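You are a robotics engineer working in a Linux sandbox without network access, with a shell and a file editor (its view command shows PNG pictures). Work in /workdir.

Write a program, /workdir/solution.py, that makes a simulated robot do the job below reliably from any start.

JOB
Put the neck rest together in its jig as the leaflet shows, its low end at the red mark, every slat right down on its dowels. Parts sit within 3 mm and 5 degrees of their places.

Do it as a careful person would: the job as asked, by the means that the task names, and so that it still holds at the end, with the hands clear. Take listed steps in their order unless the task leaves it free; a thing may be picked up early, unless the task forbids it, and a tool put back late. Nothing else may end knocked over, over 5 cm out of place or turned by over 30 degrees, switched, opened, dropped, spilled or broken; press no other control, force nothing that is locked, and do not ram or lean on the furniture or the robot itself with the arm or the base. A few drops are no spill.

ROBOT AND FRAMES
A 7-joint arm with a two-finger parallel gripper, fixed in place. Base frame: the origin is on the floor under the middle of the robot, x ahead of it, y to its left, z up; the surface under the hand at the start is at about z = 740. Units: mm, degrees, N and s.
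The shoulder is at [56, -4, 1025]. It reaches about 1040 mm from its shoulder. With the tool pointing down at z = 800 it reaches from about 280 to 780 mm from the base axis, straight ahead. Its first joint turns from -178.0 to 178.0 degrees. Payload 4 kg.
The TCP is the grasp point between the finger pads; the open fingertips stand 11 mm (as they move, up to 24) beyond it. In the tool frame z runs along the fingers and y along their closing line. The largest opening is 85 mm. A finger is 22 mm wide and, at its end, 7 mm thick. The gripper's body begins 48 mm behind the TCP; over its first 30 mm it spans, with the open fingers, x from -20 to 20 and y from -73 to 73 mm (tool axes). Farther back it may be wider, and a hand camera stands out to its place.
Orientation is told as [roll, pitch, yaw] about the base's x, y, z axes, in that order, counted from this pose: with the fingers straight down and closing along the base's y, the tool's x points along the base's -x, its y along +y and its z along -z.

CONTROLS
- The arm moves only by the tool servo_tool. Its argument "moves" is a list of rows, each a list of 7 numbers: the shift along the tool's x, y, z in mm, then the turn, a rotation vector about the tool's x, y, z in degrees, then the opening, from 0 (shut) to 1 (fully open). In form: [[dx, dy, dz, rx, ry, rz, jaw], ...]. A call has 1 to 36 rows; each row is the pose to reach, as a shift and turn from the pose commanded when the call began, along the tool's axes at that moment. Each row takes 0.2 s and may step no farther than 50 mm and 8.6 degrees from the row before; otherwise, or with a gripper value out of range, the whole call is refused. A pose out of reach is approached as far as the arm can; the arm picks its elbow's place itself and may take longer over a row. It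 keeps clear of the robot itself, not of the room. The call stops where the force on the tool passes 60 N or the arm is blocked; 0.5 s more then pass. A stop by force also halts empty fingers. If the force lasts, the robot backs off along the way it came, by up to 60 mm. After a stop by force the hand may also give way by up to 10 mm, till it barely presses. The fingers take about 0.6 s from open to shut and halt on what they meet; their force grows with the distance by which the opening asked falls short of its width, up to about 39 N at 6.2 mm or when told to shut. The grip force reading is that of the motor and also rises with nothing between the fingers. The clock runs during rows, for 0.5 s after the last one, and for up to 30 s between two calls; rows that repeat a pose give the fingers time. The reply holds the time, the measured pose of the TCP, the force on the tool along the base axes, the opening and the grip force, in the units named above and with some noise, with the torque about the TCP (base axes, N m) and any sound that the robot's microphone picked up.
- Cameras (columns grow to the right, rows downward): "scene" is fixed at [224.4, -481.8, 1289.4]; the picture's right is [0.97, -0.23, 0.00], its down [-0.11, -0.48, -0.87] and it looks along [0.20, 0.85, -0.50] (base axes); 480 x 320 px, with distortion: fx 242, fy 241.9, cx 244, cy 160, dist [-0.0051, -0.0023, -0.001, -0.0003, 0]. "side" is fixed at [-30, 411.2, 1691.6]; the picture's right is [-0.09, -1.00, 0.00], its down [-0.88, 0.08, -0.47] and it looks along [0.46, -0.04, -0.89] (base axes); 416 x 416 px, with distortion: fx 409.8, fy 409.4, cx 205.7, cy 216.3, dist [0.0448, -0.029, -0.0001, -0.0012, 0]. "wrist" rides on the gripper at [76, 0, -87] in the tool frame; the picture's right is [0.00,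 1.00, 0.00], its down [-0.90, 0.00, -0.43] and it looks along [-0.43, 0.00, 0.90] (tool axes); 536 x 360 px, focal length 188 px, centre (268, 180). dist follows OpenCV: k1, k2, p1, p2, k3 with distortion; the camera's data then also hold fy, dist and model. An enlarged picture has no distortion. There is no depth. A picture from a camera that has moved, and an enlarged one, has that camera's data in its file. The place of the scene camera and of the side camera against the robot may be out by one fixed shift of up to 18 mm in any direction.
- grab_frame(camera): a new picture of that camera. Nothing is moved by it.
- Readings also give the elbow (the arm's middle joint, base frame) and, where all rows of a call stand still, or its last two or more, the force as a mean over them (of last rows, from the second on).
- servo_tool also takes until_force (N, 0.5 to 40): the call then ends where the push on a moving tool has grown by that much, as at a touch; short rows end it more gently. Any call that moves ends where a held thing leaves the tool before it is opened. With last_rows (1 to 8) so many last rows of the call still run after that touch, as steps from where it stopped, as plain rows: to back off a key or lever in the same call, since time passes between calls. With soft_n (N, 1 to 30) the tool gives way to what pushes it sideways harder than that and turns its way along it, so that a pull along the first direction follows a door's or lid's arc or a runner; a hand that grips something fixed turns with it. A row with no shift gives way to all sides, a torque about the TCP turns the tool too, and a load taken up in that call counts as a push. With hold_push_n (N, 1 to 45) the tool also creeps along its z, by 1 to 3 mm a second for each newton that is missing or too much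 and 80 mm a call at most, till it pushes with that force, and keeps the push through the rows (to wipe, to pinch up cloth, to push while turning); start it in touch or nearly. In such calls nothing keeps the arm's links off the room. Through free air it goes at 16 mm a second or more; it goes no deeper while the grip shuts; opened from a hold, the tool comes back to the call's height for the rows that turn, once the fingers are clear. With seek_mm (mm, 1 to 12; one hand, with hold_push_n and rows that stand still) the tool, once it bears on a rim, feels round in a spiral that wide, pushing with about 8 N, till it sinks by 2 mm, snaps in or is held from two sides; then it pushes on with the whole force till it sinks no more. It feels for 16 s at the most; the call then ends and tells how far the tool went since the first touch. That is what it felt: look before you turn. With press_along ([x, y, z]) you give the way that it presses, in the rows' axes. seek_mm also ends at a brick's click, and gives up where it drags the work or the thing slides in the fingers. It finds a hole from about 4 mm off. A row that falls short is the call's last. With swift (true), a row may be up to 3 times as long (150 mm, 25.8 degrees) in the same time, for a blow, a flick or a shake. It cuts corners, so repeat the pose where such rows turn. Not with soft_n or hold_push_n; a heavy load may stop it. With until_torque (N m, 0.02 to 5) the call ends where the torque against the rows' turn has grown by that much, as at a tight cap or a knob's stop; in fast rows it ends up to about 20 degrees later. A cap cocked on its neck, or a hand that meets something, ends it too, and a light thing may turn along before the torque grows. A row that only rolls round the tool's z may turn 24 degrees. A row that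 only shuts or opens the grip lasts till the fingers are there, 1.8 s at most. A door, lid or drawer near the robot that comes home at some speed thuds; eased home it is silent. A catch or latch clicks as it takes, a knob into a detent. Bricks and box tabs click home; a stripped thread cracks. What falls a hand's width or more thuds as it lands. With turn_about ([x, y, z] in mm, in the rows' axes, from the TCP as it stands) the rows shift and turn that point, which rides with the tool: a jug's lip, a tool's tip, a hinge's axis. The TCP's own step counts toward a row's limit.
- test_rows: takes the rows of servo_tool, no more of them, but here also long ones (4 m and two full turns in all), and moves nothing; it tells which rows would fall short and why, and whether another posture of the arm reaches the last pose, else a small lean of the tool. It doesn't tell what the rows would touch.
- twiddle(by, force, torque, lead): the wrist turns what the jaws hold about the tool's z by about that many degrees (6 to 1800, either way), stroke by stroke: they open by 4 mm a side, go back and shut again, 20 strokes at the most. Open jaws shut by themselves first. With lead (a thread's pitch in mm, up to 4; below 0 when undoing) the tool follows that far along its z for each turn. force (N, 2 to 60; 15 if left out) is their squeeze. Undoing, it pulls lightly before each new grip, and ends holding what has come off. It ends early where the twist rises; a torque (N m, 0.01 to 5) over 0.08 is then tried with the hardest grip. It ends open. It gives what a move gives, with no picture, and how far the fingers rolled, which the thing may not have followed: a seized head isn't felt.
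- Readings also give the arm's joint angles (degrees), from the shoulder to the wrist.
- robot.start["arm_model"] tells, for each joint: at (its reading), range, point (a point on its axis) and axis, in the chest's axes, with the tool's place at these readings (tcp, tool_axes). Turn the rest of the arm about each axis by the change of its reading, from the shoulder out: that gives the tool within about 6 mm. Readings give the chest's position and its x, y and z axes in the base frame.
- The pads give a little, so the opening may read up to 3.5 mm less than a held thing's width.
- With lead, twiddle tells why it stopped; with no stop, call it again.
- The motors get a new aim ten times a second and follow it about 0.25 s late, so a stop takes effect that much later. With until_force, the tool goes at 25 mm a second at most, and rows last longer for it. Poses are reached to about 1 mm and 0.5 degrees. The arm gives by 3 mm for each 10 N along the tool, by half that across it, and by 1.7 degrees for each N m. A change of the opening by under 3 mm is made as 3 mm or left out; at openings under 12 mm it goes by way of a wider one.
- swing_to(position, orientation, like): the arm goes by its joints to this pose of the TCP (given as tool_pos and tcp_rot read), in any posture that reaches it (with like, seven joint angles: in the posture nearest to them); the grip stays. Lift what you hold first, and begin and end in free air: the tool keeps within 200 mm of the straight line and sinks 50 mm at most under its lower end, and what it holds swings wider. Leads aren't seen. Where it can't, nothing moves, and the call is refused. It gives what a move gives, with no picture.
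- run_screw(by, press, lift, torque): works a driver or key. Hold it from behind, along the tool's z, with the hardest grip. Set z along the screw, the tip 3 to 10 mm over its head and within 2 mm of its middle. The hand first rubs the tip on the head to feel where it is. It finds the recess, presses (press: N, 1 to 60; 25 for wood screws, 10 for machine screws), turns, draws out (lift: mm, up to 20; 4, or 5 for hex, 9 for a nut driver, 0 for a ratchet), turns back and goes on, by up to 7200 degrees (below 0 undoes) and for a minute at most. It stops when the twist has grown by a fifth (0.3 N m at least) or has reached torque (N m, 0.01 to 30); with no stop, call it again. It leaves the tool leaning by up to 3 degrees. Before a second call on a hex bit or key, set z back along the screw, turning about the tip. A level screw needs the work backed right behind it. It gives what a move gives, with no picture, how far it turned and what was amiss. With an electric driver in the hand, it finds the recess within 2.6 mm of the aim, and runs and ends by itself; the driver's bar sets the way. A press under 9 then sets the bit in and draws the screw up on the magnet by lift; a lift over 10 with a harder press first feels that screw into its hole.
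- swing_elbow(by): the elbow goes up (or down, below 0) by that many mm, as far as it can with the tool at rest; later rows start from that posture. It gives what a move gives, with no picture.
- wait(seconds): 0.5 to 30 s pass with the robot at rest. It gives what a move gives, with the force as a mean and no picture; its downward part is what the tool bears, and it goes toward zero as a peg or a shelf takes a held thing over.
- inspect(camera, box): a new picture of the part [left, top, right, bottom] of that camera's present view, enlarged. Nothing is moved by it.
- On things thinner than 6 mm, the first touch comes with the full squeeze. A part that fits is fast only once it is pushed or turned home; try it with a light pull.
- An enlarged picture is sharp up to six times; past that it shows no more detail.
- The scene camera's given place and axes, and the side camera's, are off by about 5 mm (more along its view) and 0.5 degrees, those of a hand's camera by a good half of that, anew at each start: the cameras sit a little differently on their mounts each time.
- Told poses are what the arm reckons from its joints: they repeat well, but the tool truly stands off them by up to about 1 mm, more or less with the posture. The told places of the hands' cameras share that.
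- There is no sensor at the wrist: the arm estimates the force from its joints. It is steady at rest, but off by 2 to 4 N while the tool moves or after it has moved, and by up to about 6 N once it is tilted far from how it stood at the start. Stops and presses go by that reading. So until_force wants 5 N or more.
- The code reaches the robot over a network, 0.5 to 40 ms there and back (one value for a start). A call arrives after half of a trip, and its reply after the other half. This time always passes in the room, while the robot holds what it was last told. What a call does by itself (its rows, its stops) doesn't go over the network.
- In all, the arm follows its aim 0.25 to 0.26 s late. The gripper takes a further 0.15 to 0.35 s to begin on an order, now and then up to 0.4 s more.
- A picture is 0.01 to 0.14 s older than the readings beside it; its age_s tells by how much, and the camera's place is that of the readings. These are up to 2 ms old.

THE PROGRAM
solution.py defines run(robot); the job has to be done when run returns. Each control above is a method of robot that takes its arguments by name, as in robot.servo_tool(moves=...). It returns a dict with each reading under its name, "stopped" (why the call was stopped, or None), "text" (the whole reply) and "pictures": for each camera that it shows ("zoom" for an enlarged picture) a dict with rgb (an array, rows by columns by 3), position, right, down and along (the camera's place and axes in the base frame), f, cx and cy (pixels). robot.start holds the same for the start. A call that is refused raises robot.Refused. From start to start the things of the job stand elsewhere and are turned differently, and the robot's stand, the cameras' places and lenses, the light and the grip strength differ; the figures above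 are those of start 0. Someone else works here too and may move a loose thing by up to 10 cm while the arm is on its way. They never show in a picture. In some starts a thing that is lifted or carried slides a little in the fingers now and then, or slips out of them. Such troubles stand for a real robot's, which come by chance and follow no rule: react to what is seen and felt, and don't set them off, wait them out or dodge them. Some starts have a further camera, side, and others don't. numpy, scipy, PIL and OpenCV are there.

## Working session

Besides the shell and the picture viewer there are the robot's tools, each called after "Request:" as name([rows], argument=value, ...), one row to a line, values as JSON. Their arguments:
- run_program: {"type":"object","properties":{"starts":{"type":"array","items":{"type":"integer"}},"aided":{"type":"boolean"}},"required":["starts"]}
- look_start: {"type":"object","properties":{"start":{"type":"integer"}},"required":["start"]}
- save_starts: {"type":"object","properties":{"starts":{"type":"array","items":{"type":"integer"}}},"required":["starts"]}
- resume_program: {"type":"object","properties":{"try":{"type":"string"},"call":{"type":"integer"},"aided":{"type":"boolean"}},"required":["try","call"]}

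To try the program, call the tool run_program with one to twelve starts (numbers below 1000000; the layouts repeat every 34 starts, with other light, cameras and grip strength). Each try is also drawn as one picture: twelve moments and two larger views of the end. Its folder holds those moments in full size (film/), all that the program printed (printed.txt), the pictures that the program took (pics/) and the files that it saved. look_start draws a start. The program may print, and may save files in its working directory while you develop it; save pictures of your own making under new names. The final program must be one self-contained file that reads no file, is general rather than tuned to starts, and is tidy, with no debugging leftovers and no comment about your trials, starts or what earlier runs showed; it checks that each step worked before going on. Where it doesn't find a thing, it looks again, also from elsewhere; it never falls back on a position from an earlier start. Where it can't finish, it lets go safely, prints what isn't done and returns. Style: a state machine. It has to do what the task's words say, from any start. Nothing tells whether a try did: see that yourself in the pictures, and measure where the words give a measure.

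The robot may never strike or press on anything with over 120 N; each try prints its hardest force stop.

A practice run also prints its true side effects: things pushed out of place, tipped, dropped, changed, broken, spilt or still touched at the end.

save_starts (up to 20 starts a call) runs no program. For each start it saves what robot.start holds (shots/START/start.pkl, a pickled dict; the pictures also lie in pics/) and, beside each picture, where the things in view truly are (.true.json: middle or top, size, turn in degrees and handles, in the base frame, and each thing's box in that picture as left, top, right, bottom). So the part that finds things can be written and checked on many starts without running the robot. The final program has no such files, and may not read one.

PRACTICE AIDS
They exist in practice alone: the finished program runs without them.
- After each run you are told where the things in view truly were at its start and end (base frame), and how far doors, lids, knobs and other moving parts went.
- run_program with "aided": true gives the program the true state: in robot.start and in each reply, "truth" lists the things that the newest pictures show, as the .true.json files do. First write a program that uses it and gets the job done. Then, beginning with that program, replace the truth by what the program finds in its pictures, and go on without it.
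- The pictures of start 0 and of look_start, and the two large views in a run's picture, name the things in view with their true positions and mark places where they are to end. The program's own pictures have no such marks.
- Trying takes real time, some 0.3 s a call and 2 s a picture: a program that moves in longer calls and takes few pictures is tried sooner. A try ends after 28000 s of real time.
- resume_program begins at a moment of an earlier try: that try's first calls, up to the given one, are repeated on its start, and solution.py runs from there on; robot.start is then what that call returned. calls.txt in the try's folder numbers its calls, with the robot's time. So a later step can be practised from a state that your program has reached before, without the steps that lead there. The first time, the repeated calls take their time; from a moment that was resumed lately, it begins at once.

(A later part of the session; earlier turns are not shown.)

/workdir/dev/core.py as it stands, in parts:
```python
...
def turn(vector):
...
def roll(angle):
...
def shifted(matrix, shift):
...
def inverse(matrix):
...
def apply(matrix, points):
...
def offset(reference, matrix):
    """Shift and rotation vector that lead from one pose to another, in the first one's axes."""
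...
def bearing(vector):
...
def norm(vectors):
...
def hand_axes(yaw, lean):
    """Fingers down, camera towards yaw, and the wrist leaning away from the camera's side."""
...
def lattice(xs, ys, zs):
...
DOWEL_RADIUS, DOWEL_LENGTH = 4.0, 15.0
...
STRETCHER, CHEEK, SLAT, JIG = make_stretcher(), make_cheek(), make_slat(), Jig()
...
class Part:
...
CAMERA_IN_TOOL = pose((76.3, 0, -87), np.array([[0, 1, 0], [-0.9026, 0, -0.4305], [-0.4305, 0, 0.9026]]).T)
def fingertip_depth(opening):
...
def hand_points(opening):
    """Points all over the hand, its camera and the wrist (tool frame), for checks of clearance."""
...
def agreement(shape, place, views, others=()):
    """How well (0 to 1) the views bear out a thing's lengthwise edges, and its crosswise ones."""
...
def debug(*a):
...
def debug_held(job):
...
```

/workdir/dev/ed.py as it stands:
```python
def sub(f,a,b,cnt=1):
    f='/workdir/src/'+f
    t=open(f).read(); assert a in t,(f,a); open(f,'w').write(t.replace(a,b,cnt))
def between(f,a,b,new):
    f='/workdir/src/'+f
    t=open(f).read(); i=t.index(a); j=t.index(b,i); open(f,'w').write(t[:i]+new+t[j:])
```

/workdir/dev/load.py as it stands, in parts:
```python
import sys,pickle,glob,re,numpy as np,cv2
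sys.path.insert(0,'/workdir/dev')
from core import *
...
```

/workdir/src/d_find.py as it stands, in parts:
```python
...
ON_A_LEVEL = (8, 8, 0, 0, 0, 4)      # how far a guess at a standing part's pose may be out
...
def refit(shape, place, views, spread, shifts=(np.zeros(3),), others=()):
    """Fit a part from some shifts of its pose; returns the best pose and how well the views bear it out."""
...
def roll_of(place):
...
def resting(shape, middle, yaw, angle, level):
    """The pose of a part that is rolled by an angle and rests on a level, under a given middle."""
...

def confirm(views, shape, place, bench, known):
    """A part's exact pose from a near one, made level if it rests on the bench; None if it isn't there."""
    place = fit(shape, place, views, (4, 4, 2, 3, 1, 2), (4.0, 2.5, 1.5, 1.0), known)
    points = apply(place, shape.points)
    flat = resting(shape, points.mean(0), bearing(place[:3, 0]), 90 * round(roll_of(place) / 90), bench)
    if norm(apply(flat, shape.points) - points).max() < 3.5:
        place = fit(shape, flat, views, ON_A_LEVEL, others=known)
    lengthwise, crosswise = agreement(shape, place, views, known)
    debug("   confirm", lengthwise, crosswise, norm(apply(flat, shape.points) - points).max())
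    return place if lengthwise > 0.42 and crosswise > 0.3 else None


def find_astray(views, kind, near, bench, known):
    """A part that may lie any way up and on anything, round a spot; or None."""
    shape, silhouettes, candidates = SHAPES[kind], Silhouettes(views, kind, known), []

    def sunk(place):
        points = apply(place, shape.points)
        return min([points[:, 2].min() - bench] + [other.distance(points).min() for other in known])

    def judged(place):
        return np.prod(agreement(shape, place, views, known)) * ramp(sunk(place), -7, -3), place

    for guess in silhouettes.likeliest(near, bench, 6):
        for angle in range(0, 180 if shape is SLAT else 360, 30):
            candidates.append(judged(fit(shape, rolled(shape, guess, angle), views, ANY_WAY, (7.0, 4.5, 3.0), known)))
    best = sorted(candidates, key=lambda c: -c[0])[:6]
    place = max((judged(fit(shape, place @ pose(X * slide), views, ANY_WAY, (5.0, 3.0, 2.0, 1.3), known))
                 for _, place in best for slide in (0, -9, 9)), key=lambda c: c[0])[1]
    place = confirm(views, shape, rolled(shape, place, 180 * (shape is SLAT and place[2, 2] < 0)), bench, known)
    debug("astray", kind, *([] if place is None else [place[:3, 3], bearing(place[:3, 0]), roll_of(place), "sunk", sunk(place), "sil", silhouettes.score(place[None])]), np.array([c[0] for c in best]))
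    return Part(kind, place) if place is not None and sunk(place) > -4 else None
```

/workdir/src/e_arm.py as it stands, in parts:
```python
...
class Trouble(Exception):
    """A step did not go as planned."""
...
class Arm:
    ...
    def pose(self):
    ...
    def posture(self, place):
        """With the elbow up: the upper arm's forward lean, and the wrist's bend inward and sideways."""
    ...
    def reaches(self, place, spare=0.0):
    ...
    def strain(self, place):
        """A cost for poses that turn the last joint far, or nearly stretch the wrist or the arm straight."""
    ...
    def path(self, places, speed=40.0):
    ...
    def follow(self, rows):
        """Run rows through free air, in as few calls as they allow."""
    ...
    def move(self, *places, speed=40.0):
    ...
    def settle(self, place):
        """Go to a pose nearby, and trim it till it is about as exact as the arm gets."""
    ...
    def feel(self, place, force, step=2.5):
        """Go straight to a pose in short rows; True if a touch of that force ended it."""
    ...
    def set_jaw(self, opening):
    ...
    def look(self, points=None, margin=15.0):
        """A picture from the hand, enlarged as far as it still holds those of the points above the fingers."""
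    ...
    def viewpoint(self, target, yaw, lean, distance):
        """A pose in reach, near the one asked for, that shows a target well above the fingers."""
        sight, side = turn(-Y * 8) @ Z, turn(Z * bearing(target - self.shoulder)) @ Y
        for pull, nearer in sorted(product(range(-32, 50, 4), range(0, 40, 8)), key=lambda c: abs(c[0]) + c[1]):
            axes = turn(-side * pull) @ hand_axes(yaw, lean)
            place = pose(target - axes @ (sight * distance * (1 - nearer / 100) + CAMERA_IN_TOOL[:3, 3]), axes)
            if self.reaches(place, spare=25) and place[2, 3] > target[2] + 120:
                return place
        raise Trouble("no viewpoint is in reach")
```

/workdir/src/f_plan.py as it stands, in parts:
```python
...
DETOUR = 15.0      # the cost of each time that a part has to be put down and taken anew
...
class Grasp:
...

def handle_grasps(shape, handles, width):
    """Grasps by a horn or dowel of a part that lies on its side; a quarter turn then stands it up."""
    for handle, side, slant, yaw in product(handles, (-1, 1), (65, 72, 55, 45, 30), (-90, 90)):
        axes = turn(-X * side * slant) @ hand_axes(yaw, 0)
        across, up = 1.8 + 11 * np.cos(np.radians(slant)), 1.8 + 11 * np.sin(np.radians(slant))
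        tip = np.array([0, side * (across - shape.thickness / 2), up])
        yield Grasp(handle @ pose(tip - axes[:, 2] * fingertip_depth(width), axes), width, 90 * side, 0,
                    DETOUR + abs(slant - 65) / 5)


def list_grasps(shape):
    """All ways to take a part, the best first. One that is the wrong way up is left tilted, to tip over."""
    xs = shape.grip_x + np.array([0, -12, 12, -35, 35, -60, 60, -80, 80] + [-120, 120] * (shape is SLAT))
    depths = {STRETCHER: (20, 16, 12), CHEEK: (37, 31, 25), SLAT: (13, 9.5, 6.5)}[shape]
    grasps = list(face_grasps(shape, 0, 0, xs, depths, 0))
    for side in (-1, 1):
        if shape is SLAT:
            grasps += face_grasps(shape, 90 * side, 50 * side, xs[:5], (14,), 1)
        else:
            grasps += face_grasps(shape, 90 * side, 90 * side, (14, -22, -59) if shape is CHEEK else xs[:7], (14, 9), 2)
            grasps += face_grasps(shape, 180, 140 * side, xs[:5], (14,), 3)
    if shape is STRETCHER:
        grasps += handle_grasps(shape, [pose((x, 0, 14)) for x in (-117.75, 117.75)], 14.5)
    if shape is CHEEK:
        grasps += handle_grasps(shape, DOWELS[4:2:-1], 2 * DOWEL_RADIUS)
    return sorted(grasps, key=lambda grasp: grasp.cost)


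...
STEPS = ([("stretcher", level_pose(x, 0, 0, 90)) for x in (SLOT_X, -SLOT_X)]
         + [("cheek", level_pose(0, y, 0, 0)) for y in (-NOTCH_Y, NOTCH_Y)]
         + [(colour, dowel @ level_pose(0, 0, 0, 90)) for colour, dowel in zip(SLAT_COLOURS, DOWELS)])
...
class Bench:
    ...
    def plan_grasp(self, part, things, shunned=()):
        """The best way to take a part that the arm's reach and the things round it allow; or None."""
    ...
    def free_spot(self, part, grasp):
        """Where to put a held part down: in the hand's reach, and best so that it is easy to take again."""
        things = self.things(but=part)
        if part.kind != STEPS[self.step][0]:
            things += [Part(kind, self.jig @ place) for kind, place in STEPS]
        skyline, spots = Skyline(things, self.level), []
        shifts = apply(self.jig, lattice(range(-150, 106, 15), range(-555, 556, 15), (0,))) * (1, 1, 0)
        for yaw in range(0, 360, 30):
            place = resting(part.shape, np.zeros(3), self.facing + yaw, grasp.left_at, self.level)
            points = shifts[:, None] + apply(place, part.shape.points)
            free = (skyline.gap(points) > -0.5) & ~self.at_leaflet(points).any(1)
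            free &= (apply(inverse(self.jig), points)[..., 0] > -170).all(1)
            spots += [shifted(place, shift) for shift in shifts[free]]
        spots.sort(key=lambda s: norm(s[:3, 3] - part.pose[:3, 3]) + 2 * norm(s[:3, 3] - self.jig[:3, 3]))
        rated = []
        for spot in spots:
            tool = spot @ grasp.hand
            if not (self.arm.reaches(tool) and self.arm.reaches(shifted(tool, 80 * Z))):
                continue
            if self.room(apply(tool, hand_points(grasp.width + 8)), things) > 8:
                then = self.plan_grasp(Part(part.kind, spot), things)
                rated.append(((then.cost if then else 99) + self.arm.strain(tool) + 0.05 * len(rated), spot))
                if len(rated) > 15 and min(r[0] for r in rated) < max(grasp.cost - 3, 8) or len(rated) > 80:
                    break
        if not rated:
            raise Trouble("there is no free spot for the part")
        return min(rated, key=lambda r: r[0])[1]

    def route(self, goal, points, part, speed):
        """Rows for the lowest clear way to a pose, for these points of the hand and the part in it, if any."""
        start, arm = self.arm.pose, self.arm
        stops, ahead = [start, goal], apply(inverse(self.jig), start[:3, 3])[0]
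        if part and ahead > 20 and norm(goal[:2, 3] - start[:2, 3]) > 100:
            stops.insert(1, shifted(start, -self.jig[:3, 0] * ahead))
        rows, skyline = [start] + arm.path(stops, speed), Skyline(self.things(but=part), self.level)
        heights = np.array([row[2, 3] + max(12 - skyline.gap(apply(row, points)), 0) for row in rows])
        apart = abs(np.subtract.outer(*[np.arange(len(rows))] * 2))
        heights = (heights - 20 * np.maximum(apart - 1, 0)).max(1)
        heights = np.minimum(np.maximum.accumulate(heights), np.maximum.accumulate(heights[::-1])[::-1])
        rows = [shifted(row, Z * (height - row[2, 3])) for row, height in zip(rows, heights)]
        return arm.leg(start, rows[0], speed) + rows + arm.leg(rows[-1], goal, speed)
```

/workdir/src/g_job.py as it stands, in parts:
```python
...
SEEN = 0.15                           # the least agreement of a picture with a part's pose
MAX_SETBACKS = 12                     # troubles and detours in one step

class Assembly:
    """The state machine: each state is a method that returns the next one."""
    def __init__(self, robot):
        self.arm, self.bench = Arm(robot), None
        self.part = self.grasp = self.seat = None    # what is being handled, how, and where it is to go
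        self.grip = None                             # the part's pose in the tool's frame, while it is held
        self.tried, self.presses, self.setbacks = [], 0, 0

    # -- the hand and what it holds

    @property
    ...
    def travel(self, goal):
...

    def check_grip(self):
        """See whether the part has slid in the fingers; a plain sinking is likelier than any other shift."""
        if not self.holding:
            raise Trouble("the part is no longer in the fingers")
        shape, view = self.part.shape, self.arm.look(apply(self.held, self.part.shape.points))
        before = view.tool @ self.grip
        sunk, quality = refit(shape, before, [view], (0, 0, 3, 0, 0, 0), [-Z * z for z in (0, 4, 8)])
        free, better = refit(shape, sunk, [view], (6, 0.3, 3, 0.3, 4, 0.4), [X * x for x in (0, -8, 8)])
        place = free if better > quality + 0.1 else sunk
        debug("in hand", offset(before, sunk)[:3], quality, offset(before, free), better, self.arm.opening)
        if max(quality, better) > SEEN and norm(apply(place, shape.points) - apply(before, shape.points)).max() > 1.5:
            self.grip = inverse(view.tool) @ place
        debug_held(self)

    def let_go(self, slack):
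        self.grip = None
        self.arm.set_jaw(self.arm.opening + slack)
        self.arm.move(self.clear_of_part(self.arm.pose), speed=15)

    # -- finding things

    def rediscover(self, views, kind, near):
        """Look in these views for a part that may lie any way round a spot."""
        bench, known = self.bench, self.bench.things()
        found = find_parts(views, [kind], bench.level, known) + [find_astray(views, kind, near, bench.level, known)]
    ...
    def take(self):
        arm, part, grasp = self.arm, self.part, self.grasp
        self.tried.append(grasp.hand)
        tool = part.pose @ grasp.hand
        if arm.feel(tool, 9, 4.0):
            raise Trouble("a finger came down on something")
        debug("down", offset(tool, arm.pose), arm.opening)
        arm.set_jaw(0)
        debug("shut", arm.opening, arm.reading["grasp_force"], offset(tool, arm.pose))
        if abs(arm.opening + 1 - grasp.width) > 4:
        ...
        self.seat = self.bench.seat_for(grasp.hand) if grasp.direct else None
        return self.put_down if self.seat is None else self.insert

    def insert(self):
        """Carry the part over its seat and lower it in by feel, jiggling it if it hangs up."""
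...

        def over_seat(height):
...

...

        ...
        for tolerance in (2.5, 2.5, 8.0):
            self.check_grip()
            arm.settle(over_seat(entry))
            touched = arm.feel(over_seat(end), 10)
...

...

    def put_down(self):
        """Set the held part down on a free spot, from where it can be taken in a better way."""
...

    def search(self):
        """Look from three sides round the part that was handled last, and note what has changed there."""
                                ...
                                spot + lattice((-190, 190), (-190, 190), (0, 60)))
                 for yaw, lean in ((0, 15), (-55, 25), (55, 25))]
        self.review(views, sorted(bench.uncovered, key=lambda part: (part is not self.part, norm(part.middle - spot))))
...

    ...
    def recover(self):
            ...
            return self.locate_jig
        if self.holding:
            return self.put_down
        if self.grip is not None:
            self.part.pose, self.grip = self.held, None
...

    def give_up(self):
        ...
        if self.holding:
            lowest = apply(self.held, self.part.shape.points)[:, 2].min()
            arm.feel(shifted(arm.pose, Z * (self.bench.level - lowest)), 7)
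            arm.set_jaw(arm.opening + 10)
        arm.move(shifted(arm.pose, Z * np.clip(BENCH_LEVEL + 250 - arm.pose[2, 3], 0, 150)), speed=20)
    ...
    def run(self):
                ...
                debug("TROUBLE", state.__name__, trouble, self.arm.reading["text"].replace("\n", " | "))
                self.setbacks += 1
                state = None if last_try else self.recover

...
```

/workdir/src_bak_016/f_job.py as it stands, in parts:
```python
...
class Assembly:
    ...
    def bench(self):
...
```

```bash
cd /workdir; grep -h -E "^\[[0-9]+\] (== step|in hand|taken|approach|in place|pressed|insert|jiggled)" runs/017_start26/debug.txt | cut -c1-150 | head -120; for k in "in hand" taken approach "in place"; do echo $k; grep -h "] $k" runs/017*/debug.txt | python3 -c "
import sys,re
v=[]
for l in sys.stdin:
    t=re.sub(r'\[.*?\]','',l).split(); n=[float(x) for x in t if re.fullmatch(r'[0-9.]+',x)]
    v.append(max(n[:2]) if 'hand' in l else n[0])
print(sorted(v))"; done
```

```text
[32] == step 0 stretcher [353.4  373.55 740.  ] roll 0.0 hand [-4.19  0.   33.66] [ 0.17 -0.   -0.98] 22.0 5.71 True 0 0
[34] approach [-0.85 -0.83 -0.    0.    0.    0.2 ] 0.27 [64.6, 22.3, 15.2, 109.8, -7.0, 38.7, -1.3]
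[36] approach [-0.16 -0.03 -0.    0.    0.   -0.01] 0.34 [59.4, 34.8, 9.9, 111.3, -11.4, 24.8, 3.4]
[40] taken [-0.19 -0.94 -0.   -0.    0.   -0.34] 0.4
[43] in hand [-0.  -0.  -0.1] 0.44 [ 0.57 -0.03 -0.17  0.01  0.96 -0.01] 0.48 16.0
[45] insert False [-0.7   0.28  0.49  0.02  0.94  0.13] [-1.8, -0.3, 4.4] [58.3, 59.3, 40.1, 70.4, -29.4, 58.9, -64.7]
[49] pressed -0.11
[53] == step 1 stretcher [350.67 465.85 740.  ] roll -0.0 hand [-4.19  0.   33.66] [ 0.17 -0.   -0.98] 26.0 3.0 True 0 0
[55] approach [-0.79 -0.23 -0.   -0.    0.    0.2 ] 0.34 [53.4, 30.8, -8.4, 94.8, 8.3, 44.9, -14.5]
[57] approach [-0.   -0.3  -0.   -0.   -0.   -0.06] 0.36 [54.6, 41.6, -6.5, 95.7, 10.3, 33.6, -15.7]
[61] taken [-0.14 -1.77 -0.    0.    0.    0.01] 0.36
[64] in hand [ 0.02 -0.   -0.17] 0.49 [ 0.37  0.08  0.15 -0.03  0.87 -0.05] 0.52 16.0
[67] insert True [-0.23 -0.1   8.35 -0.08 -0.09  0.23] [-2.0, 0.2, 0.1] [55.0, 42.0, 24.9, 102.0, -10.2, 37.8, -73.4]
[68] jiggled [-1.18 -0.04  0.13 -0.08  0.21  0.03] [-5.0, -2.2, 9.5] None
[69] in hand [-0.   -0.    0.15] 0.51 [ 0.28  0.2   0.36 -0.11  0.67 -0.01] 0.57 16.0
[73] pressed -0.04
[76] == step 2 cheek [237.44 582.28 740.  ] roll 0.0 hand [17.6   0.   59.22] [ 0.31 -0.   -0.95] 30.0 0.8 True 0 0
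[78] approach [-0.03  0.18  0.    0.   -0.   -0.01] 0.39 [81.2, 34.1, 3.1, 85.7, 11.8, 45.9, -41.2]
[80] approach [ 0.09 -0.26 -0.   -0.   -0.    0.09] 0.33 [78.2, 42.3, 2.7, 82.6, 11.5, 40.3, -39.2]
[83] taken [-0.14 -0.62  0.    0.   -0.   -0.1 ] 0.46
[87] in hand [ 0.   -0.    0.25] 0.44 [-0.28  0.    0.65  0.01  0.09  0.03] 0.44 20.0
[89] insert False [ 0.7  -0.17 -0.2  -0.14 -0.02  0.28] [-0.9, 0.3, 1.8] [9.5, 44.3, -17.5, 93.7, 10.5, 27.2, 16.2]
[93] == step 3 cheek [181.24 629.66 740.  ] roll 0.0 hand [17.6   0.   59.22] [ 0.31 -0.   -0.95] 30.0 1.14 True 0 0
[95] approach [-0.16  0.1   0.    0.   -0.   -0.03] 0.38 [78.0, 40.1, -14.8, 75.8, 26.9, 54.9, -58.3]
[97] approach [-0.09 -0.16 -0.   -0.   -0.    0.05] 0.34 [77.0, 47.8, -12.8, 72.8, 28.5, 49.6, -57.5]
[100] taken [-0.03 -0.32  0.   -0.   -0.   -0.04] 0.42
[103] in hand [-0.01 -0.02  0.09] 0.5 [-0.2  -0.04  0.38  0.04  0.09  0.02] 0.5 20.0
[105] insert False [ 0.97  0.05 -0.17  0.07 -0.26 -0.07] [-1.1, -0.9, 3.8] [31.4, 40.3, -18.3, 103.5, 31.0, 21.6, -26.3]
[109] == step 4 pale [641.92 180.07 740.  ] roll -0.0 hand [-7.26  0.   27.75] [ 0.31 -0.   -0.95] 37.0 2.79 True 0 0
[111] approach [-0.82 -0.83 -0.    0.    0.    0.21] 0.42 [-10.9, 38.7, -32.5, 91.1, 15.6, 40.5, 23.3]
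[113] approach [ 0.03  0.68 -0.    0.    0.   -0.22] 0.52 [-4.6, 50.0, -26.9, 89.2, 19.2, 30.3, 20.7]
[120] taken [ 0.97  0.04 -0.   -0.    0.    0.01] 0.39
[123] in hand [-0.   -0.02 -0.25] 0.37 [ 0.11  0.05 -0.09 -0.01  0.32 -0.01] 0.38 28.8
[125] insert False [-0.33  0.29  7.3   0.28 -0.11  0.03] [-0.8, 0.3, -1.0] [62.5, 33.9, 25.3, 116.3, 9.2, 27.1, -95.4]
[129] pressed 0.07
[132] == step 5 dark [252.58 523.43 740.  ] roll 0.0 hand [-7.26  0.   27.75] [ 0.31 -0.   -0.95] 39.0 2.45 True 0 0
[134] approach [-0.56  0.2   0.   -0.    0.    0.05] 0.58 [75.6, 28.3, -2.6, 103.7, 19.7, 34.3, -47.1]
[136] approach [-0.26 -0.08 -0.    0.    0.    0.02] 0.52 [75.5, 41.4, 0.9, 102.2, 22.1, 22.0, -48.2]
[142] taken [ 0.49 -0.36 -0.    0.    0.   -0.06] 0.37
[145] in hand [-0.   -0.02 -0.09] 0.35 [-0.07  0.03  0.33  0.01  0.2  -0.04] 0.35 28.8
[147] insert False [-0.21 -0.68  7.1   0.08  0.05 -0.01] [-1.2, 1.7, -0.4] [65.2, 34.9, 29.6, 115.2, 3.0, 22.3, -91.2]
[151] pressed 0.56
[154] == step 6 pale [726.27 169.68 740.  ] roll 0.0 hand [-7.26  0.   27.75] [ 0.31 -0.   -0.95] 39.0 1.93 True 0 0
[156] approach [-0.59 -0.52 -0.   -0.    0.   -0.09] 0.54 [1.4, 44.7, -9.8, 72.6, -5.9, 49.4, 42.4]
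[158] approach [-0.15  0.29 -0.   -0.    0.    0.04] 0.44 [4.2, 55.4, -9.3, 69.7, -5.5, 40.8, 41.3]
[161] taken [ 1.43 -1.07  0.    0.    0.   -0.02] 0.44
[164] in hand [-0.   -0.01 -0.03] 0.43 [-0.04  0.01  0.08  0.    0.19  0.02] 0.44 28.8
[166] insert False [-0.31  0.01  7.56 -0.12  0.38  0.06] [-2.2, 2.6, 0.2] [73.1, 38.4, 42.3, 113.9, -23.8, 19.9, -67.3]
[170] pressed 0.85
[174] == step 7 pale [739.92  91.24 740.  ] roll -0.0 hand [-7.26  0.   27.75] [ 0.31 -0.   -0.95] 39.0 2.26 True 0 0
[176] approach [-0.81 -0.5  -0.    0.    0.    0.09] 0.49 [-15.8, 48.5, -30.3, 70.5, 13.4, 52.0, 35.0]
[178] approach [-0.2   0.02  0.   -0.    0.   -0.05] 0.45 [-10.9, 58.8, -27.0, 67.8, 15.4, 43.7, 33.6]
[181] taken [ 0.87 -0.28 -0.    0.    0.   -0.04] 0.43
[184] in hand [0.   0.01 0.02] 0.43 [ 0.08  0.06  0.1  -0.    0.28 -0.02] 0.43 28.8
[187] insert False [-0.51 -0.65  7.28 -0.01 -0.05  0.22] [-0.8, -0.9, -0.3] [67.1, 36.2, 32.9, 112.9, -5.9, 13.0, -86.1]
[191] pressed 0.71
[195] == step 8 pale [818.77 -48.21 740.  ] roll 0.0 hand [-7.26  0.   27.75] [ 0.31 -0.   -0.95] 39.0 2.22 True 0 0
[197] approach [-1.14 -0.28 -0.   -0.    0.    0.02] 0.4 [-16.3, 59.2, -11.9, 41.8, -4.4, 68.5, 54.7]
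[199] approach [ 0.15  0.02 -0.   -0.    0.   -0.03] 0.49 [-13.2, 69.5, -11.5, 37.3, -4.2, 62.9, 54.6]
[203] taken [ 1.08 -1.09 -0.    0.    0.   -0.02] 0.44
[206] in hand [ 0.   -0.03 -0.08] 0.41 [-0.08  0.03  0.15  0.    0.17 -0.04] 0.4 28.8
[209] insert True [-0.24  0.57 13.55  0.03  0.01  0.04] [-0.7, 1.1, -0.4] [71.7, 39.2, 41.5, 105.0, -20.7, 21.4, -73.1]
[210] jiggled [-0.02  1.01  4.16 -0.16 -0.03 -0.12] [-4.7, -0.6, 8.5] None
[211] in hand [-0.    0.07  0.16] 0.39 [-0.25  0.    0.07  0.01 -0.06  0.08] 0.42 28.8
[215] pressed 0.53
[219] == step 9 dark [842.04  64.66 740.  ] roll -0.0 hand [-7.26  0.   27.75] [ 0.31 -0.   -0.95] 39.0 3.46 True 0 0
[221] approach [-0.42 -0.12 -0.    0.    0.   -0.03] 0.68 [-6.2, 60.5, -11.6, 38.7, -2.3, 68.0, 44.7]
[223] approach [-0.19  0.21 -0.    0.    0.    0.04] 0.53 [-2.9, 72.3, -10.8, 30.5, -2.2, 64.4, 43.5]
[226] taken [ 0.93 -0.61 -0.    0.    0.    0.04] 0.43
[229] in hand [-0.   -0.05 -0.23] 0.36 [ 0.17 -0.1  -0.25  0.01  0.28  0.07] 0.37 28.8
[233] insert False [-0.01 -0.03  7.35 -0.13  0.1   0.14] [-1.1, 0.0, -0.7] [63.4, 45.1, 34.3, 82.9, -9.5, 44.4, -81.0]
[237] pressed 0.95
[241] == step 10 pale [283.  474.4 740. ] roll 0.0 hand [-4.08  0.   27.05] [ 0.17 -0.   -0.98] 39.0 3.26 True 0 0
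[243] approach [-1.   -0.24 -0.    0.    0.    0.08] 0.47 [58.3, 29.7, -14.0, 99.0, 15.7, 43.9, -34.7]
[245] approach [ 0.79 -0.02  0.   -0.   -0.   -0.04] 0.42 [60.6, 41.1, -9.6, 100.8, 19.6, 30.5, -37.7]
[250] taken [-0.57 -0.98 -0.    0.    0.   -0.03] 0.44
[253] in hand [ 0.   -0.   -0.19] 0.38 [-0.03 -0.02  0.12  0.    0.23  0.  ] 0.38 28.8
[255] insert False [ 0.01 -0.15  7.54 -0.    0.08  0.17] [0.0, 2.1, -0.9] [44.6, 55.9, 11.8, 48.9, 0.0, 74.9, -82.8]
[259] pressed 0.55
in hand
[0.22, 0.32, 0.35, 0.37, 0.37, 0.38, 0.38, 0.38, 0.41, 0.41, 0.41, 0.42, 0.42, 0.42, 0.43, 0.43, 0.44, 0.44, 0.45, 0.47, 0.47, 0.48, 0.5, 0.5, 0.52, 0.57]
taken
[0.36, 0.37, 0.37, 0.37, 0.39, 0.39, 0.4, 0.41, 0.42, 0.42, 0.42, 0.42, 0.43, 0.43, 0.43, 0.43, 0.43, 0.44, 0.44, 0.44, 0.44, 0.44, 0.46]
approach
[0.27, 0.32, 0.32, 0.33, 0.33, 0.33, 0.34, 0.34, 0.34, 0.34, 0.36, 0.36, 0.36, 0.38, 0.39, 0.39, 0.39, 0.39, 0.4, 0.42, 0.42, 0.42, 0.42, 0.42, 0.43, 0.44, 0.45, 0.46, 0.46, 0.47, 0.47, 0.48, 0.49, 0.49, 0.5, 0.5, 0.52, 0.52, 0.53, 0.53, 0.54, 0.56, 0.58, 0.61, 0.68, 0.68]
in place
[]
```

```bash
cd /workdir; cat > /tmp/e1.py <<'E'
import sys; sys.path.insert(0,'/workdir/dev')
from ed import *
# handle grasps
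between('f_plan.py','def handle_grasps','def list_grasps','''def handle_grasps(shape, handles, width, slants, clearance):
    """Grasps by a horn or dowel of a part that lies on its side; a quarter turn then stands it up."""
    for handle, side, slant, yaw in product(handles, (-1, 1), slants, (-90, 90)):
        axes = turn(-X * side * slant) @ hand_axes(yaw, 0)
        across, up = 1.8 + 11 * np.cos(np.radians(slant)), clearance + 11 * np.sin(np.radians(slant))
        tip = np.array([0, side * (across - shape.thickness / 2), up])
        yield Grasp(handle @ pose(tip - axes[:, 2] * fingertip_depth(width), axes), width, 90 * side, 0,
                    DETOUR + abs(slant - slants[0]) / 5)


''')
sub('f_plan.py',"for x in (-117.75, 117.75)], 14.5)","for x in (-117.75, 117.75)], 14.5, (55, 65, 45, 72), 3.5)")
sub('f_plan.py',"DOWELS[4:2:-1], 2 * DOWEL_RADIUS)","DOWELS[4:2:-1], 2 * DOWEL_RADIUS, (68, 60), 3.0)")
between('f_plan.py','        rated = []\n','    def route','''        rated = []
        for spot in spots:
            tool = spot @ grasp.hand
            if not (self.arm.reaches(tool) and self.arm.reaches(shifted(tool, 80 * Z))):
                continue
            room = self.room(apply(tool, hand_points(grasp.width + 8)), things)
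            if room > 4:
                then = self.plan_grasp(Part(part.kind, spot), things)
                at_edge = apply(inverse(self.jig) @ spot, part.shape.points)[:, 0].min() < -150
                rated.append(((then.cost if then else 99) + self.arm.strain(tool) + max(10 - room, 0) / 2
                              + 3 * at_edge + 0.03 * len(rated), spot))
                if len(rated) > 25 and min(r[0] for r in rated) < max(grasp.cost - 3, 8) or len(rated) > 100:
                    break
        return min(rated, key=lambda r: r[0])[1] if rated else None

''')
sub('f_plan.py','and best so that it is easy to take again."""','and best so that it is easy to take again; or None."""')
# viewpoints
between('e_arm.py','        for pull, nearer in sorted(','        raise Trouble("no viewpoint','''        options = []
        for pull, nearer in product(range(-32, 50, 4), range(0, 40, 8)):
            axes = turn(-side * pull) @ hand_axes(yaw, lean)
            place = pose(target - axes @ (sight * distance * (1 - nearer / 100) + CAMERA_IN_TOOL[:3, 3]), axes)
            if self.reaches(place, spare=25) and place[2, 3] > target[2] + 120:
                options.append((abs(pull) + nearer + 2 * max(21 - self.posture(place)[0], 0), place))
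        if not options:
''')
sub('e_arm.py','        raise Trouble("no viewpoint is in reach")','            raise Trouble("no viewpoint is in reach")\n        return min(options, key=lambda option: option[0])[1]')
# confirm
between('d_find.py','def confirm(','def find_astray','''def confirm(views, shape, place, bench, known):
    """A part's exact pose from a near one, made level if it rests on the bench; None if it isn't there."""
    place, quality = refit(shape, place, views, (4, 4, 2, 3, 1, 2), [X * x for x in (0, -9, 9, -18, 18)], known)
    place, quality = refit(shape, place, views, (3, 3, 3, 3, 1, 2), lattice((0,), (0, -3, 3), (0, -3, 3)), known)
    points = apply(place, shape.points)
    flat = resting(shape, points.mean(0), bearing(place[:3, 0]), 90 * round(roll_of(place) / 90), bench)
    if norm(apply(flat, shape.points) - points).max() < 9:
        flat, nearly = refit(shape, flat, views, ON_A_LEVEL, others=known)
        debug("   flat", quality, nearly, norm(apply(flat, shape.points) - points).max())
        place = flat if nearly > 0.7 * quality else place
    lengthwise, crosswise = agreement(shape, place, views, known)
    debug("   confirm", lengthwise, crosswise)
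    return place if lengthwise > 0.42 and crosswise > 0.3 else None


''')
# grip
between('g_job.py','    def check_grip','    def let_go','''    def check_grip(self):
        """See whether the part has slid in the fingers; False if the picture doesn't show how it lies there."""
        if not self.holding:
            raise Trouble("the part is no longer in the fingers")
        shape, view = self.part.shape, self.arm.look(apply(self.held, self.part.shape.points))
        before, anyhow = view.tool @ self.grip, (6, 0.3, 3, 0.3, 4, 0.4)
        sunk, quality = refit(shape, before, [view], (0, 0, 3, 0, 0, 0), [-Z * z for z in (0, 4, 8, 12)])
        free, better = refit(shape, sunk, [view], anyhow, [X * x for x in (0, -8, 8)])
        if better < 1.5 * SEEN:
            free, better = refit(shape, before, [view], anyhow, lattice(range(-24, 25, 8), (0,), range(-15, 1, 5)))
        place, seen = free if better > quality + 0.1 else sunk, max(quality, better) > SEEN
        debug("in hand", offset(before, sunk)[:3], quality, offset(before, free), better, self.arm.opening)
        if seen and norm(apply(place, shape.points) - apply(before, shape.points)).max() > 1.5:
            self.grip = inverse(view.tool) @ place
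        debug_held(self)
        return seen

    def lower(self):
        """Lower the held part straight down till it rests on something."""
        while (gap := apply(self.held, self.part.shape.points)[:, 2].min() - self.bench.level) > 0:
            if self.arm.feel(shifted(self.arm.pose, -Z * min(gap + 2, 80)), 7):
                break

''')
sub('g_job.py','''            self.check_grip()
            arm.settle(over_seat(entry))''','''            if not self.check_grip() and self.setbacks < 2:
                raise Trouble("the part is not seen where the fingers should hold it")
            arm.settle(over_seat(entry))''')
between('g_job.py','    def put_down','    def search','''    def carry_aside(self):
        """Take the held part to a free spot, from where it can be taken again in a better way."""
        self.part.pose = self.held
        spot = self.bench.free_spot(self.part, self.grasp)
        if spot is None:
            raise Trouble("there is no free spot for the part")
        debug("put down at", apply(inverse(self.bench.jig), spot[:3, 3]), bearing(spot[:3, 0]) - self.bench.facing, roll_of(spot))
        self.travel(shifted(spot @ inverse(self.grip), 20 * Z))
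        self.check_grip()
        self.tried = []
        return self.put_down

    def put_down(self):
        self.lower()
        debug("set", self.arm.reading["joint angles"])
        debug_held(self)
        self.part.pose, self.setbacks = self.held, self.setbacks + 1
        self.let_go(6)
        self.arm.move(self.arm.pose @ pose(-30 * Z))
        return self.search

''')
sub('g_job.py','return self.put_down if self.seat is None','return self.carry_aside if self.seat is None')
sub('g_job.py','''        if self.holding:
            return self.put_down
''','''        if self.holding:
            return self.put_down if self.failed == self.carry_aside else self.carry_aside
''')
sub('g_job.py','''            lowest = apply(self.held, self.part.shape.points)[:, 2].min()
            arm.feel(shifted(arm.pose, Z * (self.bench.level - lowest)), 7)
''','''            self.lower()
''')
sub('g_job.py','''                self.setbacks += 1
                state =''','''                self.failed, self.setbacks = state, self.setbacks + 1
                state =''')
sub('g_job.py','self.tried, self.presses, self.setbacks = [], 0, 0\n\n    # -- the hand','self.tried, self.presses, self.setbacks = [], 0, 0\n        self.failed = None                           # the state that met the last trouble\n\n    # -- the hand')
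sub('g_job.py','((0, 15), (-55, 25), (55, 25))','((-55, 28), (0, 12), (55, 28))')
sub('g_job.py','MAX_SETBACKS = 12 ','MAX_SETBACKS = 16 ')
E
python3 /tmp/e1.py; cat > dev/drop_main.py <<'E'


# ---- forced drops (development only)
_travel = Assembly.travel
_state = {}
def _dropping_travel(self, goal):
    if 'rng' not in _state:
        _state['rng'] = rng = np.random.default_rng(int(self.arm.robot.start['pictures']['wrist']['rgb'].sum()) + SEED)
        _state['steps'] = PICK(rng)
        debug('DROP STEPS', _state['steps'])
    if self.grip is not None and self.seat is not None and self.bench.step in _state['steps']:
        _state['steps'].remove(self.bench.step)
        arm, rng = self.arm, _state['rng']
        points = np.vstack([hand_points(round(arm.opening)), apply(self.grip, self.part.shape.points)])
        rows = self.bench.route(goal, points, self.part, 20.0 if self.part.shape is CHEEK else 25.0)
        k = min(int(rng.integers(4, len(rows) + 1)), 35)
        start = arm.pose
        rows = rows[:k]
        if TOPPLE(self):
            arm.follow(rows)
            held = self.held
            side = rng.choice([-1, 1])
            arm.move(shifted(held @ roll(35 * side) @ inverse(self.grip), 6 * Z))
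        else:
            arm.reading = arm.robot.servo_tool(moves=[[*offset(start, p).tolist(), 0.0 if i < k - 3 else (arm.opening + 8) / 85] for i, p in enumerate(rows)])
        arm.set_jaw(self.grasp.width + 8)
        debug('FORCED DROP', k, len(rows), arm.opening, self.held[:3, 3])
        self.part.pose, self.grip = self.held, None
        raise Trouble('forced drop')
    return _travel(self, goal)
Assembly.travel = _dropping_travel
E
cat > dev/cfg.py <<'E'

SEED = 1
def PICK(rng): return {0, 1, 2, 3}
def TOPPLE(job): return job.bench.step in (2,)
_choose = Assembly.choose
def choose(self):
    return None if self.bench.placed[3] else _choose(self)
Assembly.choose = choose
E
./mk.sh dev/drop_main.py dev/cfg.py; python3 dev/plan_all.py 2>&1 | cut -c1-200
```

```text
0 533 12 18/1 10/3 18/1 18/2 18/2 18/2 18/2 18/2 18/2 18/2 25/4 0.6s
1 499 -26 18/5 18/2 18/3 48/34* [ -2. 180.]True 2/4 18/3 10/4 18/3 18/3 10/3 2/5 2.1s
2 490 4 10/3 18/3 18/2 18/3 10/10 18/2 18/4 18/2 18/2 18/2 18/2 3.2s
3 536 5 18/3 10/3 18/1 18/1 18/2 18/2 18/4 18/2 18/3 18/3 18/2 0.8s
4 526 -2 18/2 18/2 18/1 18/1 18/2 18/4 18/3 18/2 18/2 18/2 18/2 0.9s
5 437 20 2/6 2/4 18/1 10/2 18/3 18/3 18/4 18/3 18/6 10/4 18/6 1.1s
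6 589 8 18/2 18/2 18/1 18/0 18/2 18/2 18/2 18/2 18/4 18/2 48/13 1.0s
7 412 0 10/4 10/4 10/2 10/3 10/5 18/2 18/2 18/4 18/6 18/2 18/4 2.6s
8 426 9 10/7 2/5 10/2 10/2 18/4 18/2 18/2 18/3 18/5 10/4 25/8 1.2s
9 538 -6 18/2 18/2 18/2 25/5 18/3 18/2 18/2 18/2 18/3 18/2 18/2 1.3s
10 443 19 2/5 2/5 18/1 10/2 18/2 18/3 18/3 18/6 18/3 2/5 2/5 2.2s
11 579 10 18/2 18/2 18/1 18/0 18/3 18/2 18/2 18/5 18/2 18/2 40/7 1.7s
12 488 7 18/3 18/3 18/1 10/3 18/3 18/2 18/2 18/2 18/2 18/2 18/3 0.6s
13 536 -2 10/3 18/2 18/1 48/27* [ 58. 405.]True 10/6 18/2 18/2 18/2 18/2 18/2 18/2 2.4s
14 424 15 2/6 10/7 18/3 10/3 18/3 18/3 18/3 18/3 18/3 18/2 10/3 1.8s
15 421 11 2/9 2/5 18/2 10/2 18/3 18/2 18/2 18/3 18/3 18/7 10/5 2.4s
16 479 -7 18/2 32/9 10/2 18/2 10/4 18/2 18/3 18/2 18/3 18/2 18/3 0.7s
17 581 2 18/2 18/2 18/1 32/15 18/2 18/2 18/3 18/2 18/2 18/2 25/7 0.6s
18 441 21 2/5 2/5 18/1 10/2 18/5 18/3 18/3 18/3 18/3 10/4 2/5 1.9s
19 483 8 10/3 10/3 18/1 10/3 18/3 18/2 18/2 18/2 18/3 18/2 25/4 0.7s
20 478 -2 18/3 18/3 10/2 18/2 10/3 18/2 18/2 18/2 18/5 18/2 18/2 1.3s
21 576 5 18/2 18/2 18/1 18/2 18/4 18/2 18/2 18/2 18/2 18/2 18/3 0.8s
22 483 0 10/4 18/3 18/2 18/2 10/4 18/2 18/3 18/2 18/2 18/2 18/2 0.6s
23 477 6 10/3 10/4 18/2 10/2 10/3 18/2 18/2 18/2 18/2 18/2 10/3 0.7s
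24 483 9 10/3 10/3 18/1 10/2 18/3 18/2 18/2 18/2 18/2 18/3 18/2 0.6s
25 429 9 18/5 10/6 10/3 10/2 18/8 18/2 18/3 18/2 18/3 18/2 10/3 3.1s
26 545 15 10/4 10/3 18/1 18/1 18/2 18/2 18/2 18/3 10/4 18/3 NONE 20.7s
27 596 -9 18/3 18/2 25/4 32/7 18/3 18/2 18/3 18/2 18/2 18/2 18/5 0.6s
28 479 -6 18/3 18/2 10/2 18/2 10/3 18/2 18/2 18/2 18/3 18/2 10/3 0.7s
29 485 0 18/3 18/3 18/2 18/2 10/3 18/2 18/3 18/2 18/3 18/4 18/2 1.0s
30 482 2 18/2 18/2 18/2 18/2 18/2 18/2 18/2 18/3 18/5 18/2 18/2 3.2s
31 579 5 18/3 18/3 18/1 18/1 18/2 18/2 18/2 18/2 18/2 18/2 18/4 0.5s
32 546 4 10/6 10/3 18/1 18/1 18/2 18/2 18/11 18/2 18/2 18/2 32/5 5.9s
33 428 12 2/5 2/7 18/2 10/3 18/3 18/2 18/3 18/3 18/3 10/4 18/3 0.9s
```

Request:
run_program(starts=[19,22], aided=true)

```text
start 19: the program ran to its end; ended at 574 s after 244 calls; force stops 0; side effects: none; picture: runs/019_start19/film.png
truly, at the start (base frame, mm): notched stretcher middle [332.0, 440.0, 754.0], turned 48.0 degrees; notched stretcher middle [263.0, 447.0, 754.0], turned 47.0 degrees; dowelled cheek middle [141.0, 561.0, 793.0], turned -45.0 degrees; dowelled cheek middle [79.0, 610.0, 793.0], turned -56.0 degrees; pale drilled slat middle [567.0, 163.0, 747.0], turned 40.0 degrees; dark drilled slat middle [692.0, 9.0, 747.0], turned 56.0 degrees; pale drilled slat middle [611.0, 119.0, 747.0], turned 44.0 degrees; pale drilled slat middle [650.0, 71.0, 747.0], turned 46.0 degrees; pale drilled slat middle [240.0, 499.0, 747.0], turned 41.0 degrees; dark drilled slat middle [215.0, 577.0, 747.0], turned 45.0 degrees; pale drilled slat middle [823.0, -12.0, 747.0], turned 55.0 degrees
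truly, at the end (base frame, mm): notched stretcher middle [491.0, 350.0, 766.0], turned -45.0 degrees; notched stretcher middle [392.0, 251.0, 766.0], turned -45.0 degrees; dowelled cheek middle [512.0, 230.0, 805.0], turned -45.0 degrees; dowelled cheek middle [371.0, 372.0, 805.0], turned -45.0 degrees; pale drilled slat middle [567.0, 163.0, 747.0], turned 40.0 degrees; dark drilled slat middle [692.0, 9.0, 747.0], turned 56.0 degrees; pale drilled slat middle [611.0, 119.0, 747.0], turned 44.0 degrees; pale drilled slat middle [650.0, 71.0, 747.0], turned 46.0 degrees; pale drilled slat middle [240.0, 499.0, 747.0], turned 41.0 degrees; dark drilled slat middle [215.0, 577.0, 747.0], turned 45.0 degrees; pale drilled slat middle [823.0, -12.0, 747.0], turned 55.0 degrees; leaflet middle [640.0, 550.0, 873.0], turned -46.0 degrees
In state 'insert': forced drop
In state 'insert': forced drop
In state 'insert': forced drop
In state 'insert': forced drop

start 22: the program ran to its end; ended at 370 s after 161 calls; force stops 0; side effects: none; picture: runs/019_start22/film.png
truly, at the start (base frame, mm): notched stretcher middle [249.0, 424.0, 754.0], turned 54.0 degrees; notched stretcher middle [241.0, 494.0, 754.0], turned 45.0 degrees; dowelled cheek middle [122.0, 616.0, 793.0], turned -48.0 degrees; dowelled cheek middle [100.0, 669.0, 793.0], turned -47.0 degrees; pale drilled slat middle [530.0, 194.0, 747.0], turned 48.0 degrees; dark drilled slat middle [657.0, 53.0, 747.0], turned 47.0 degrees; pale drilled slat middle [586.0, 150.0, 747.0], turned 45.0 degrees; pale drilled slat middle [627.0, 114.0, 747.0], turned 43.0 degrees; pale drilled slat middle [187.0, 511.0, 747.0], turned 40.0 degrees; dark drilled slat middle [162.0,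 573.0, 747.0], turned 45.0 degrees; pale drilled slat middle [707.0, -11.0, 747.0], turned 35.0 degrees
truly, at the end (base frame, mm): notched stretcher middle [874.0, 16.0, 754.0], turned 45.0 degrees; notched stretcher middle [241.0, 494.0, 754.0], turned 45.0 degrees; dowelled cheek middle [122.0, 616.0, 793.0], turned -48.0 degrees; dowelled cheek middle [100.0, 669.0, 793.0], turned -47.0 degrees; pale drilled slat middle [530.0, 194.0, 747.0], turned 48.0 degrees; dark drilled slat middle [657.0, 53.0, 747.0], turned 47.0 degrees; pale drilled slat middle [586.0, 150.0, 747.0], turned 45.0 degrees; pale drilled slat middle [627.0, 114.0, 747.0], turned 43.0 degrees; pale drilled slat middle [187.0, 511.0, 747.0], turned 40.0 degrees; dark drilled slat middle [162.0, 573.0, 747.0], turned 45.0 degrees; pale drilled slat middle [707.0, -11.0, 747.0], turned 35.0 degrees
In state 'insert': forced drop
In state 'insert': the part slipped out of the fingers
In state 'carry_aside': there is no free spot for the part
In state 'carry_aside': there is no free spot for the part
In state 'search': the arm cannot get there
In state 'recover': a move fell short
In state 'recover': a move fell short
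In state 'recover': a move fell short
In state 'recover': a move fell short
In state 'recover': a move fell short
In state 'recover': a move fell short
In state 'recover': a move fell short
In state 'recover': a move fell short
Not done: part 1 (stretcher), part 2 (stretcher), part 3 (cheek), part 4 (cheek), part 5 (pale), part 6 (dark), part 7 (pale), part 8 (pale), part 9 (pale), part 10 (dark), part 11 (pale)
```

```bash
cd /workdir; cat > dev/d.sh <<'E'
#!/bin/bash
grep -v -E "confirm|   flat|review|survey|approach|\] down|\] shut|jig0|elbow|rediscover" runs/$1/debug.txt | cut -c1-${2:-190}
E
chmod +x dev/d.sh; dev/d.sh 019_start22 230
```

```text
[22] jig [407.02 335.6  752.59] 45.02 [-0.5   0.59 -1.39  0.09  0.01 -0.03] [0.65 0.65]
[22] DROP STEPS {0, 1, 2, 3}
[30] == step 0 stretcher [249.94 424.4  740.59] roll -0.0 hand [-4.19  0.   33.66] [ 0.17 -0.   -0.98] 26.0 4.13 True 0 0
[38] taken [-0.19 -0.48 -0.   -0.    0.   -0.04] 0.32
[38] HELD stretcher [249.85 424.21 754.84] 54.63 0.0
[38]    truth notched stretcher in part [-0.09 -0.25 -0.84] in tool [-0.23  0.25  0.81] 54.0 0
[41] FORCED DROP 4 4 23.8 [256.   423.05 780.75]
[48] astray stretcher [247.15 424.58 740.59] -124.03 0.0 sunk -0.0 sil [0.66] [0.36 0.36 0.36 0.36 0.36 0.36]
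[48] == step 0 stretcher [247.13 424.58 740.59] roll -0.0 hand [-0.84  0.   32.48] [ 0.03 -0.   -1.  ] 26.0 4.86 True 0 0
[55] taken [ 0.7   0.65 -0.    0.    0.   -0.55] 0.29
[55] HELD stretcher [247.27 425.5  754.36] 55.75 0.0
[55]    truth notched stretcher in part [-1.39 -0.62 -0.36] in tool [-1.41  0.6   0.31] 56.0 0
[64] astray stretcher [404.16 369.2  762.48] 146.68 -92.92 sunk 0.28 sil [0.98] [0.36 0.36 0.36 0.36 0.36 0.36]
[64] == step 0 stretcher [404.16 369.2  762.48] roll -92.92 hand [-117.75  -20.32   37.67] [ 0.    0.91 -0.42] 18.5 22.11 False -90 0
[71] taken [-0.6   0.   -0.05 -0.   -0.06 -0.  ] 0.43
[71] HELD stretcher [397.77 357.91 761.89] 146.79 92.95
[71]    truth notched stretcher in part [0.15 1.82 1.27] in tool [-1.93 -0.15  1.11] -33.0 90
[73] set [-0.3, 45.6, -34.7, 119.9, -64.8, -9.2, 102.4]
[73] HELD stretcher [398.1  357.48 761.76] 146.85 92.85
[73]    truth notched stretcher in part [-0.18  1.74  0.54] in tool [-1.23  0.17  1.35] -33.0 90
[82] == step 0 stretcher [404.64 369.08 761.52] roll -93.86 hand [-117.75  -20.15   35.42] [ 0.    0.95 -0.31] 18.5 27.49 False -90 0
[91] taken [-0.48  0.    0.02 -0.   -0.19 -0.01] 0.37
[91] HELD stretcher [397.77 357.04 760.79] 147.04 93.91
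[91]    truth notched stretcher in part [0.08 0.7  1.34] in tool [-1.49 -0.09  0.25] -33.0 90
[93] set [15.6, 40.5, -15.0, 115.2, -11.0, 6.2, 42.4]
[93] HELD stretcher [397.6  356.66 760.65] 147.14 93.81
[93]    truth notched stretcher in part [0.15 0.59 0.92] in tool [-1.06 -0.16  0.27] -33.0 90
[102] == step 0 stretcher [405.43 368.   762.04] roll -94.48 hand [  7.28 -24.8   14.  ] [-0.31  0.95 -0.  ] 38.0 33.06 False -90 -90
[113] taken [-0.45 -0.05  0.61 -0.    0.2   0.02] 0.25
[113] HELD stretcher [396.5  356.01 761.04] 146.86 94.49
[113]    truth notched stretcher in part [-0.98  0.98  0.65] in tool [0.61 0.65 1.24] -33.0 90
[114] put down at [ -0.   538.21  -4.  ] -180.0 -90.0
[116] in hand [ 0.01  2.72 -0.01] 0.17 [-0.7   1.61 -0.05 -0.01 -0.14 -1.3 ] 0.18 28.1
[116] HELD stretcher [ 35.59 705.43 765.29] -134.95 89.93
[116]    truth notched stretcher in part [0.02 1.3  0.6 ] in tool [-0.43  0.59  1.23] 45.0 89
[119] set [97.3, 61.2, -3.4, 58.9, 23.2, 50.9, -66.8]
[119] HELD stretcher [ 35.42 706.56 748.9 ] -134.95 90.22
[119]    truth notched stretcher in part [-0.71  0.91  0.1 ] in tool [0.39 0.1  1.08] 45.0 89
[129] == step 0 stretcher [ 25.98 716.09 748.59] roll -90.0 hand [117.75 -19.87  40.35] [ 0.    0.82 -0.57] 24.5 15.61 False -90 0
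[137] taken [ 1.    0.   -0.03 -0.    0.12  0.  ] 0.24
[137] HELD stretcher [ 34.57 706.63 748.52] -134.83 90.07
[137]    truth notched stretcher in part [0.14 0.52 0.75] in tool [-0.91 -0.14 -0.  ] 45.0 90
[138] put down at [ 105. -555.  -12.] -180.0 0.0
[141] in hand [-0.01  0.   -2.34] 0.17 [ 0.17  0.18 -3.57 -0.1  -1.    0.25] 0.24 14.8
[141] HELD stretcher [873.57  17.44 772.76] -135.03 0.0
[141]    truth notched stretcher in part [ 0.01  2.02 -1.77] in tool [ 0.29 -0.01  2.67] 44.0 1
[142] set [40.5, 73.8, 52.7, 83.9, 11.6, 12.1, 94.1]
[142] HELD stretcher [873.9   16.89 753.95] -135.15 0.0
[142]    truth notched stretcher in part [0.55 2.12 0.05] in tool [-1.26 -0.55  1.7 ] 44.0 1
```

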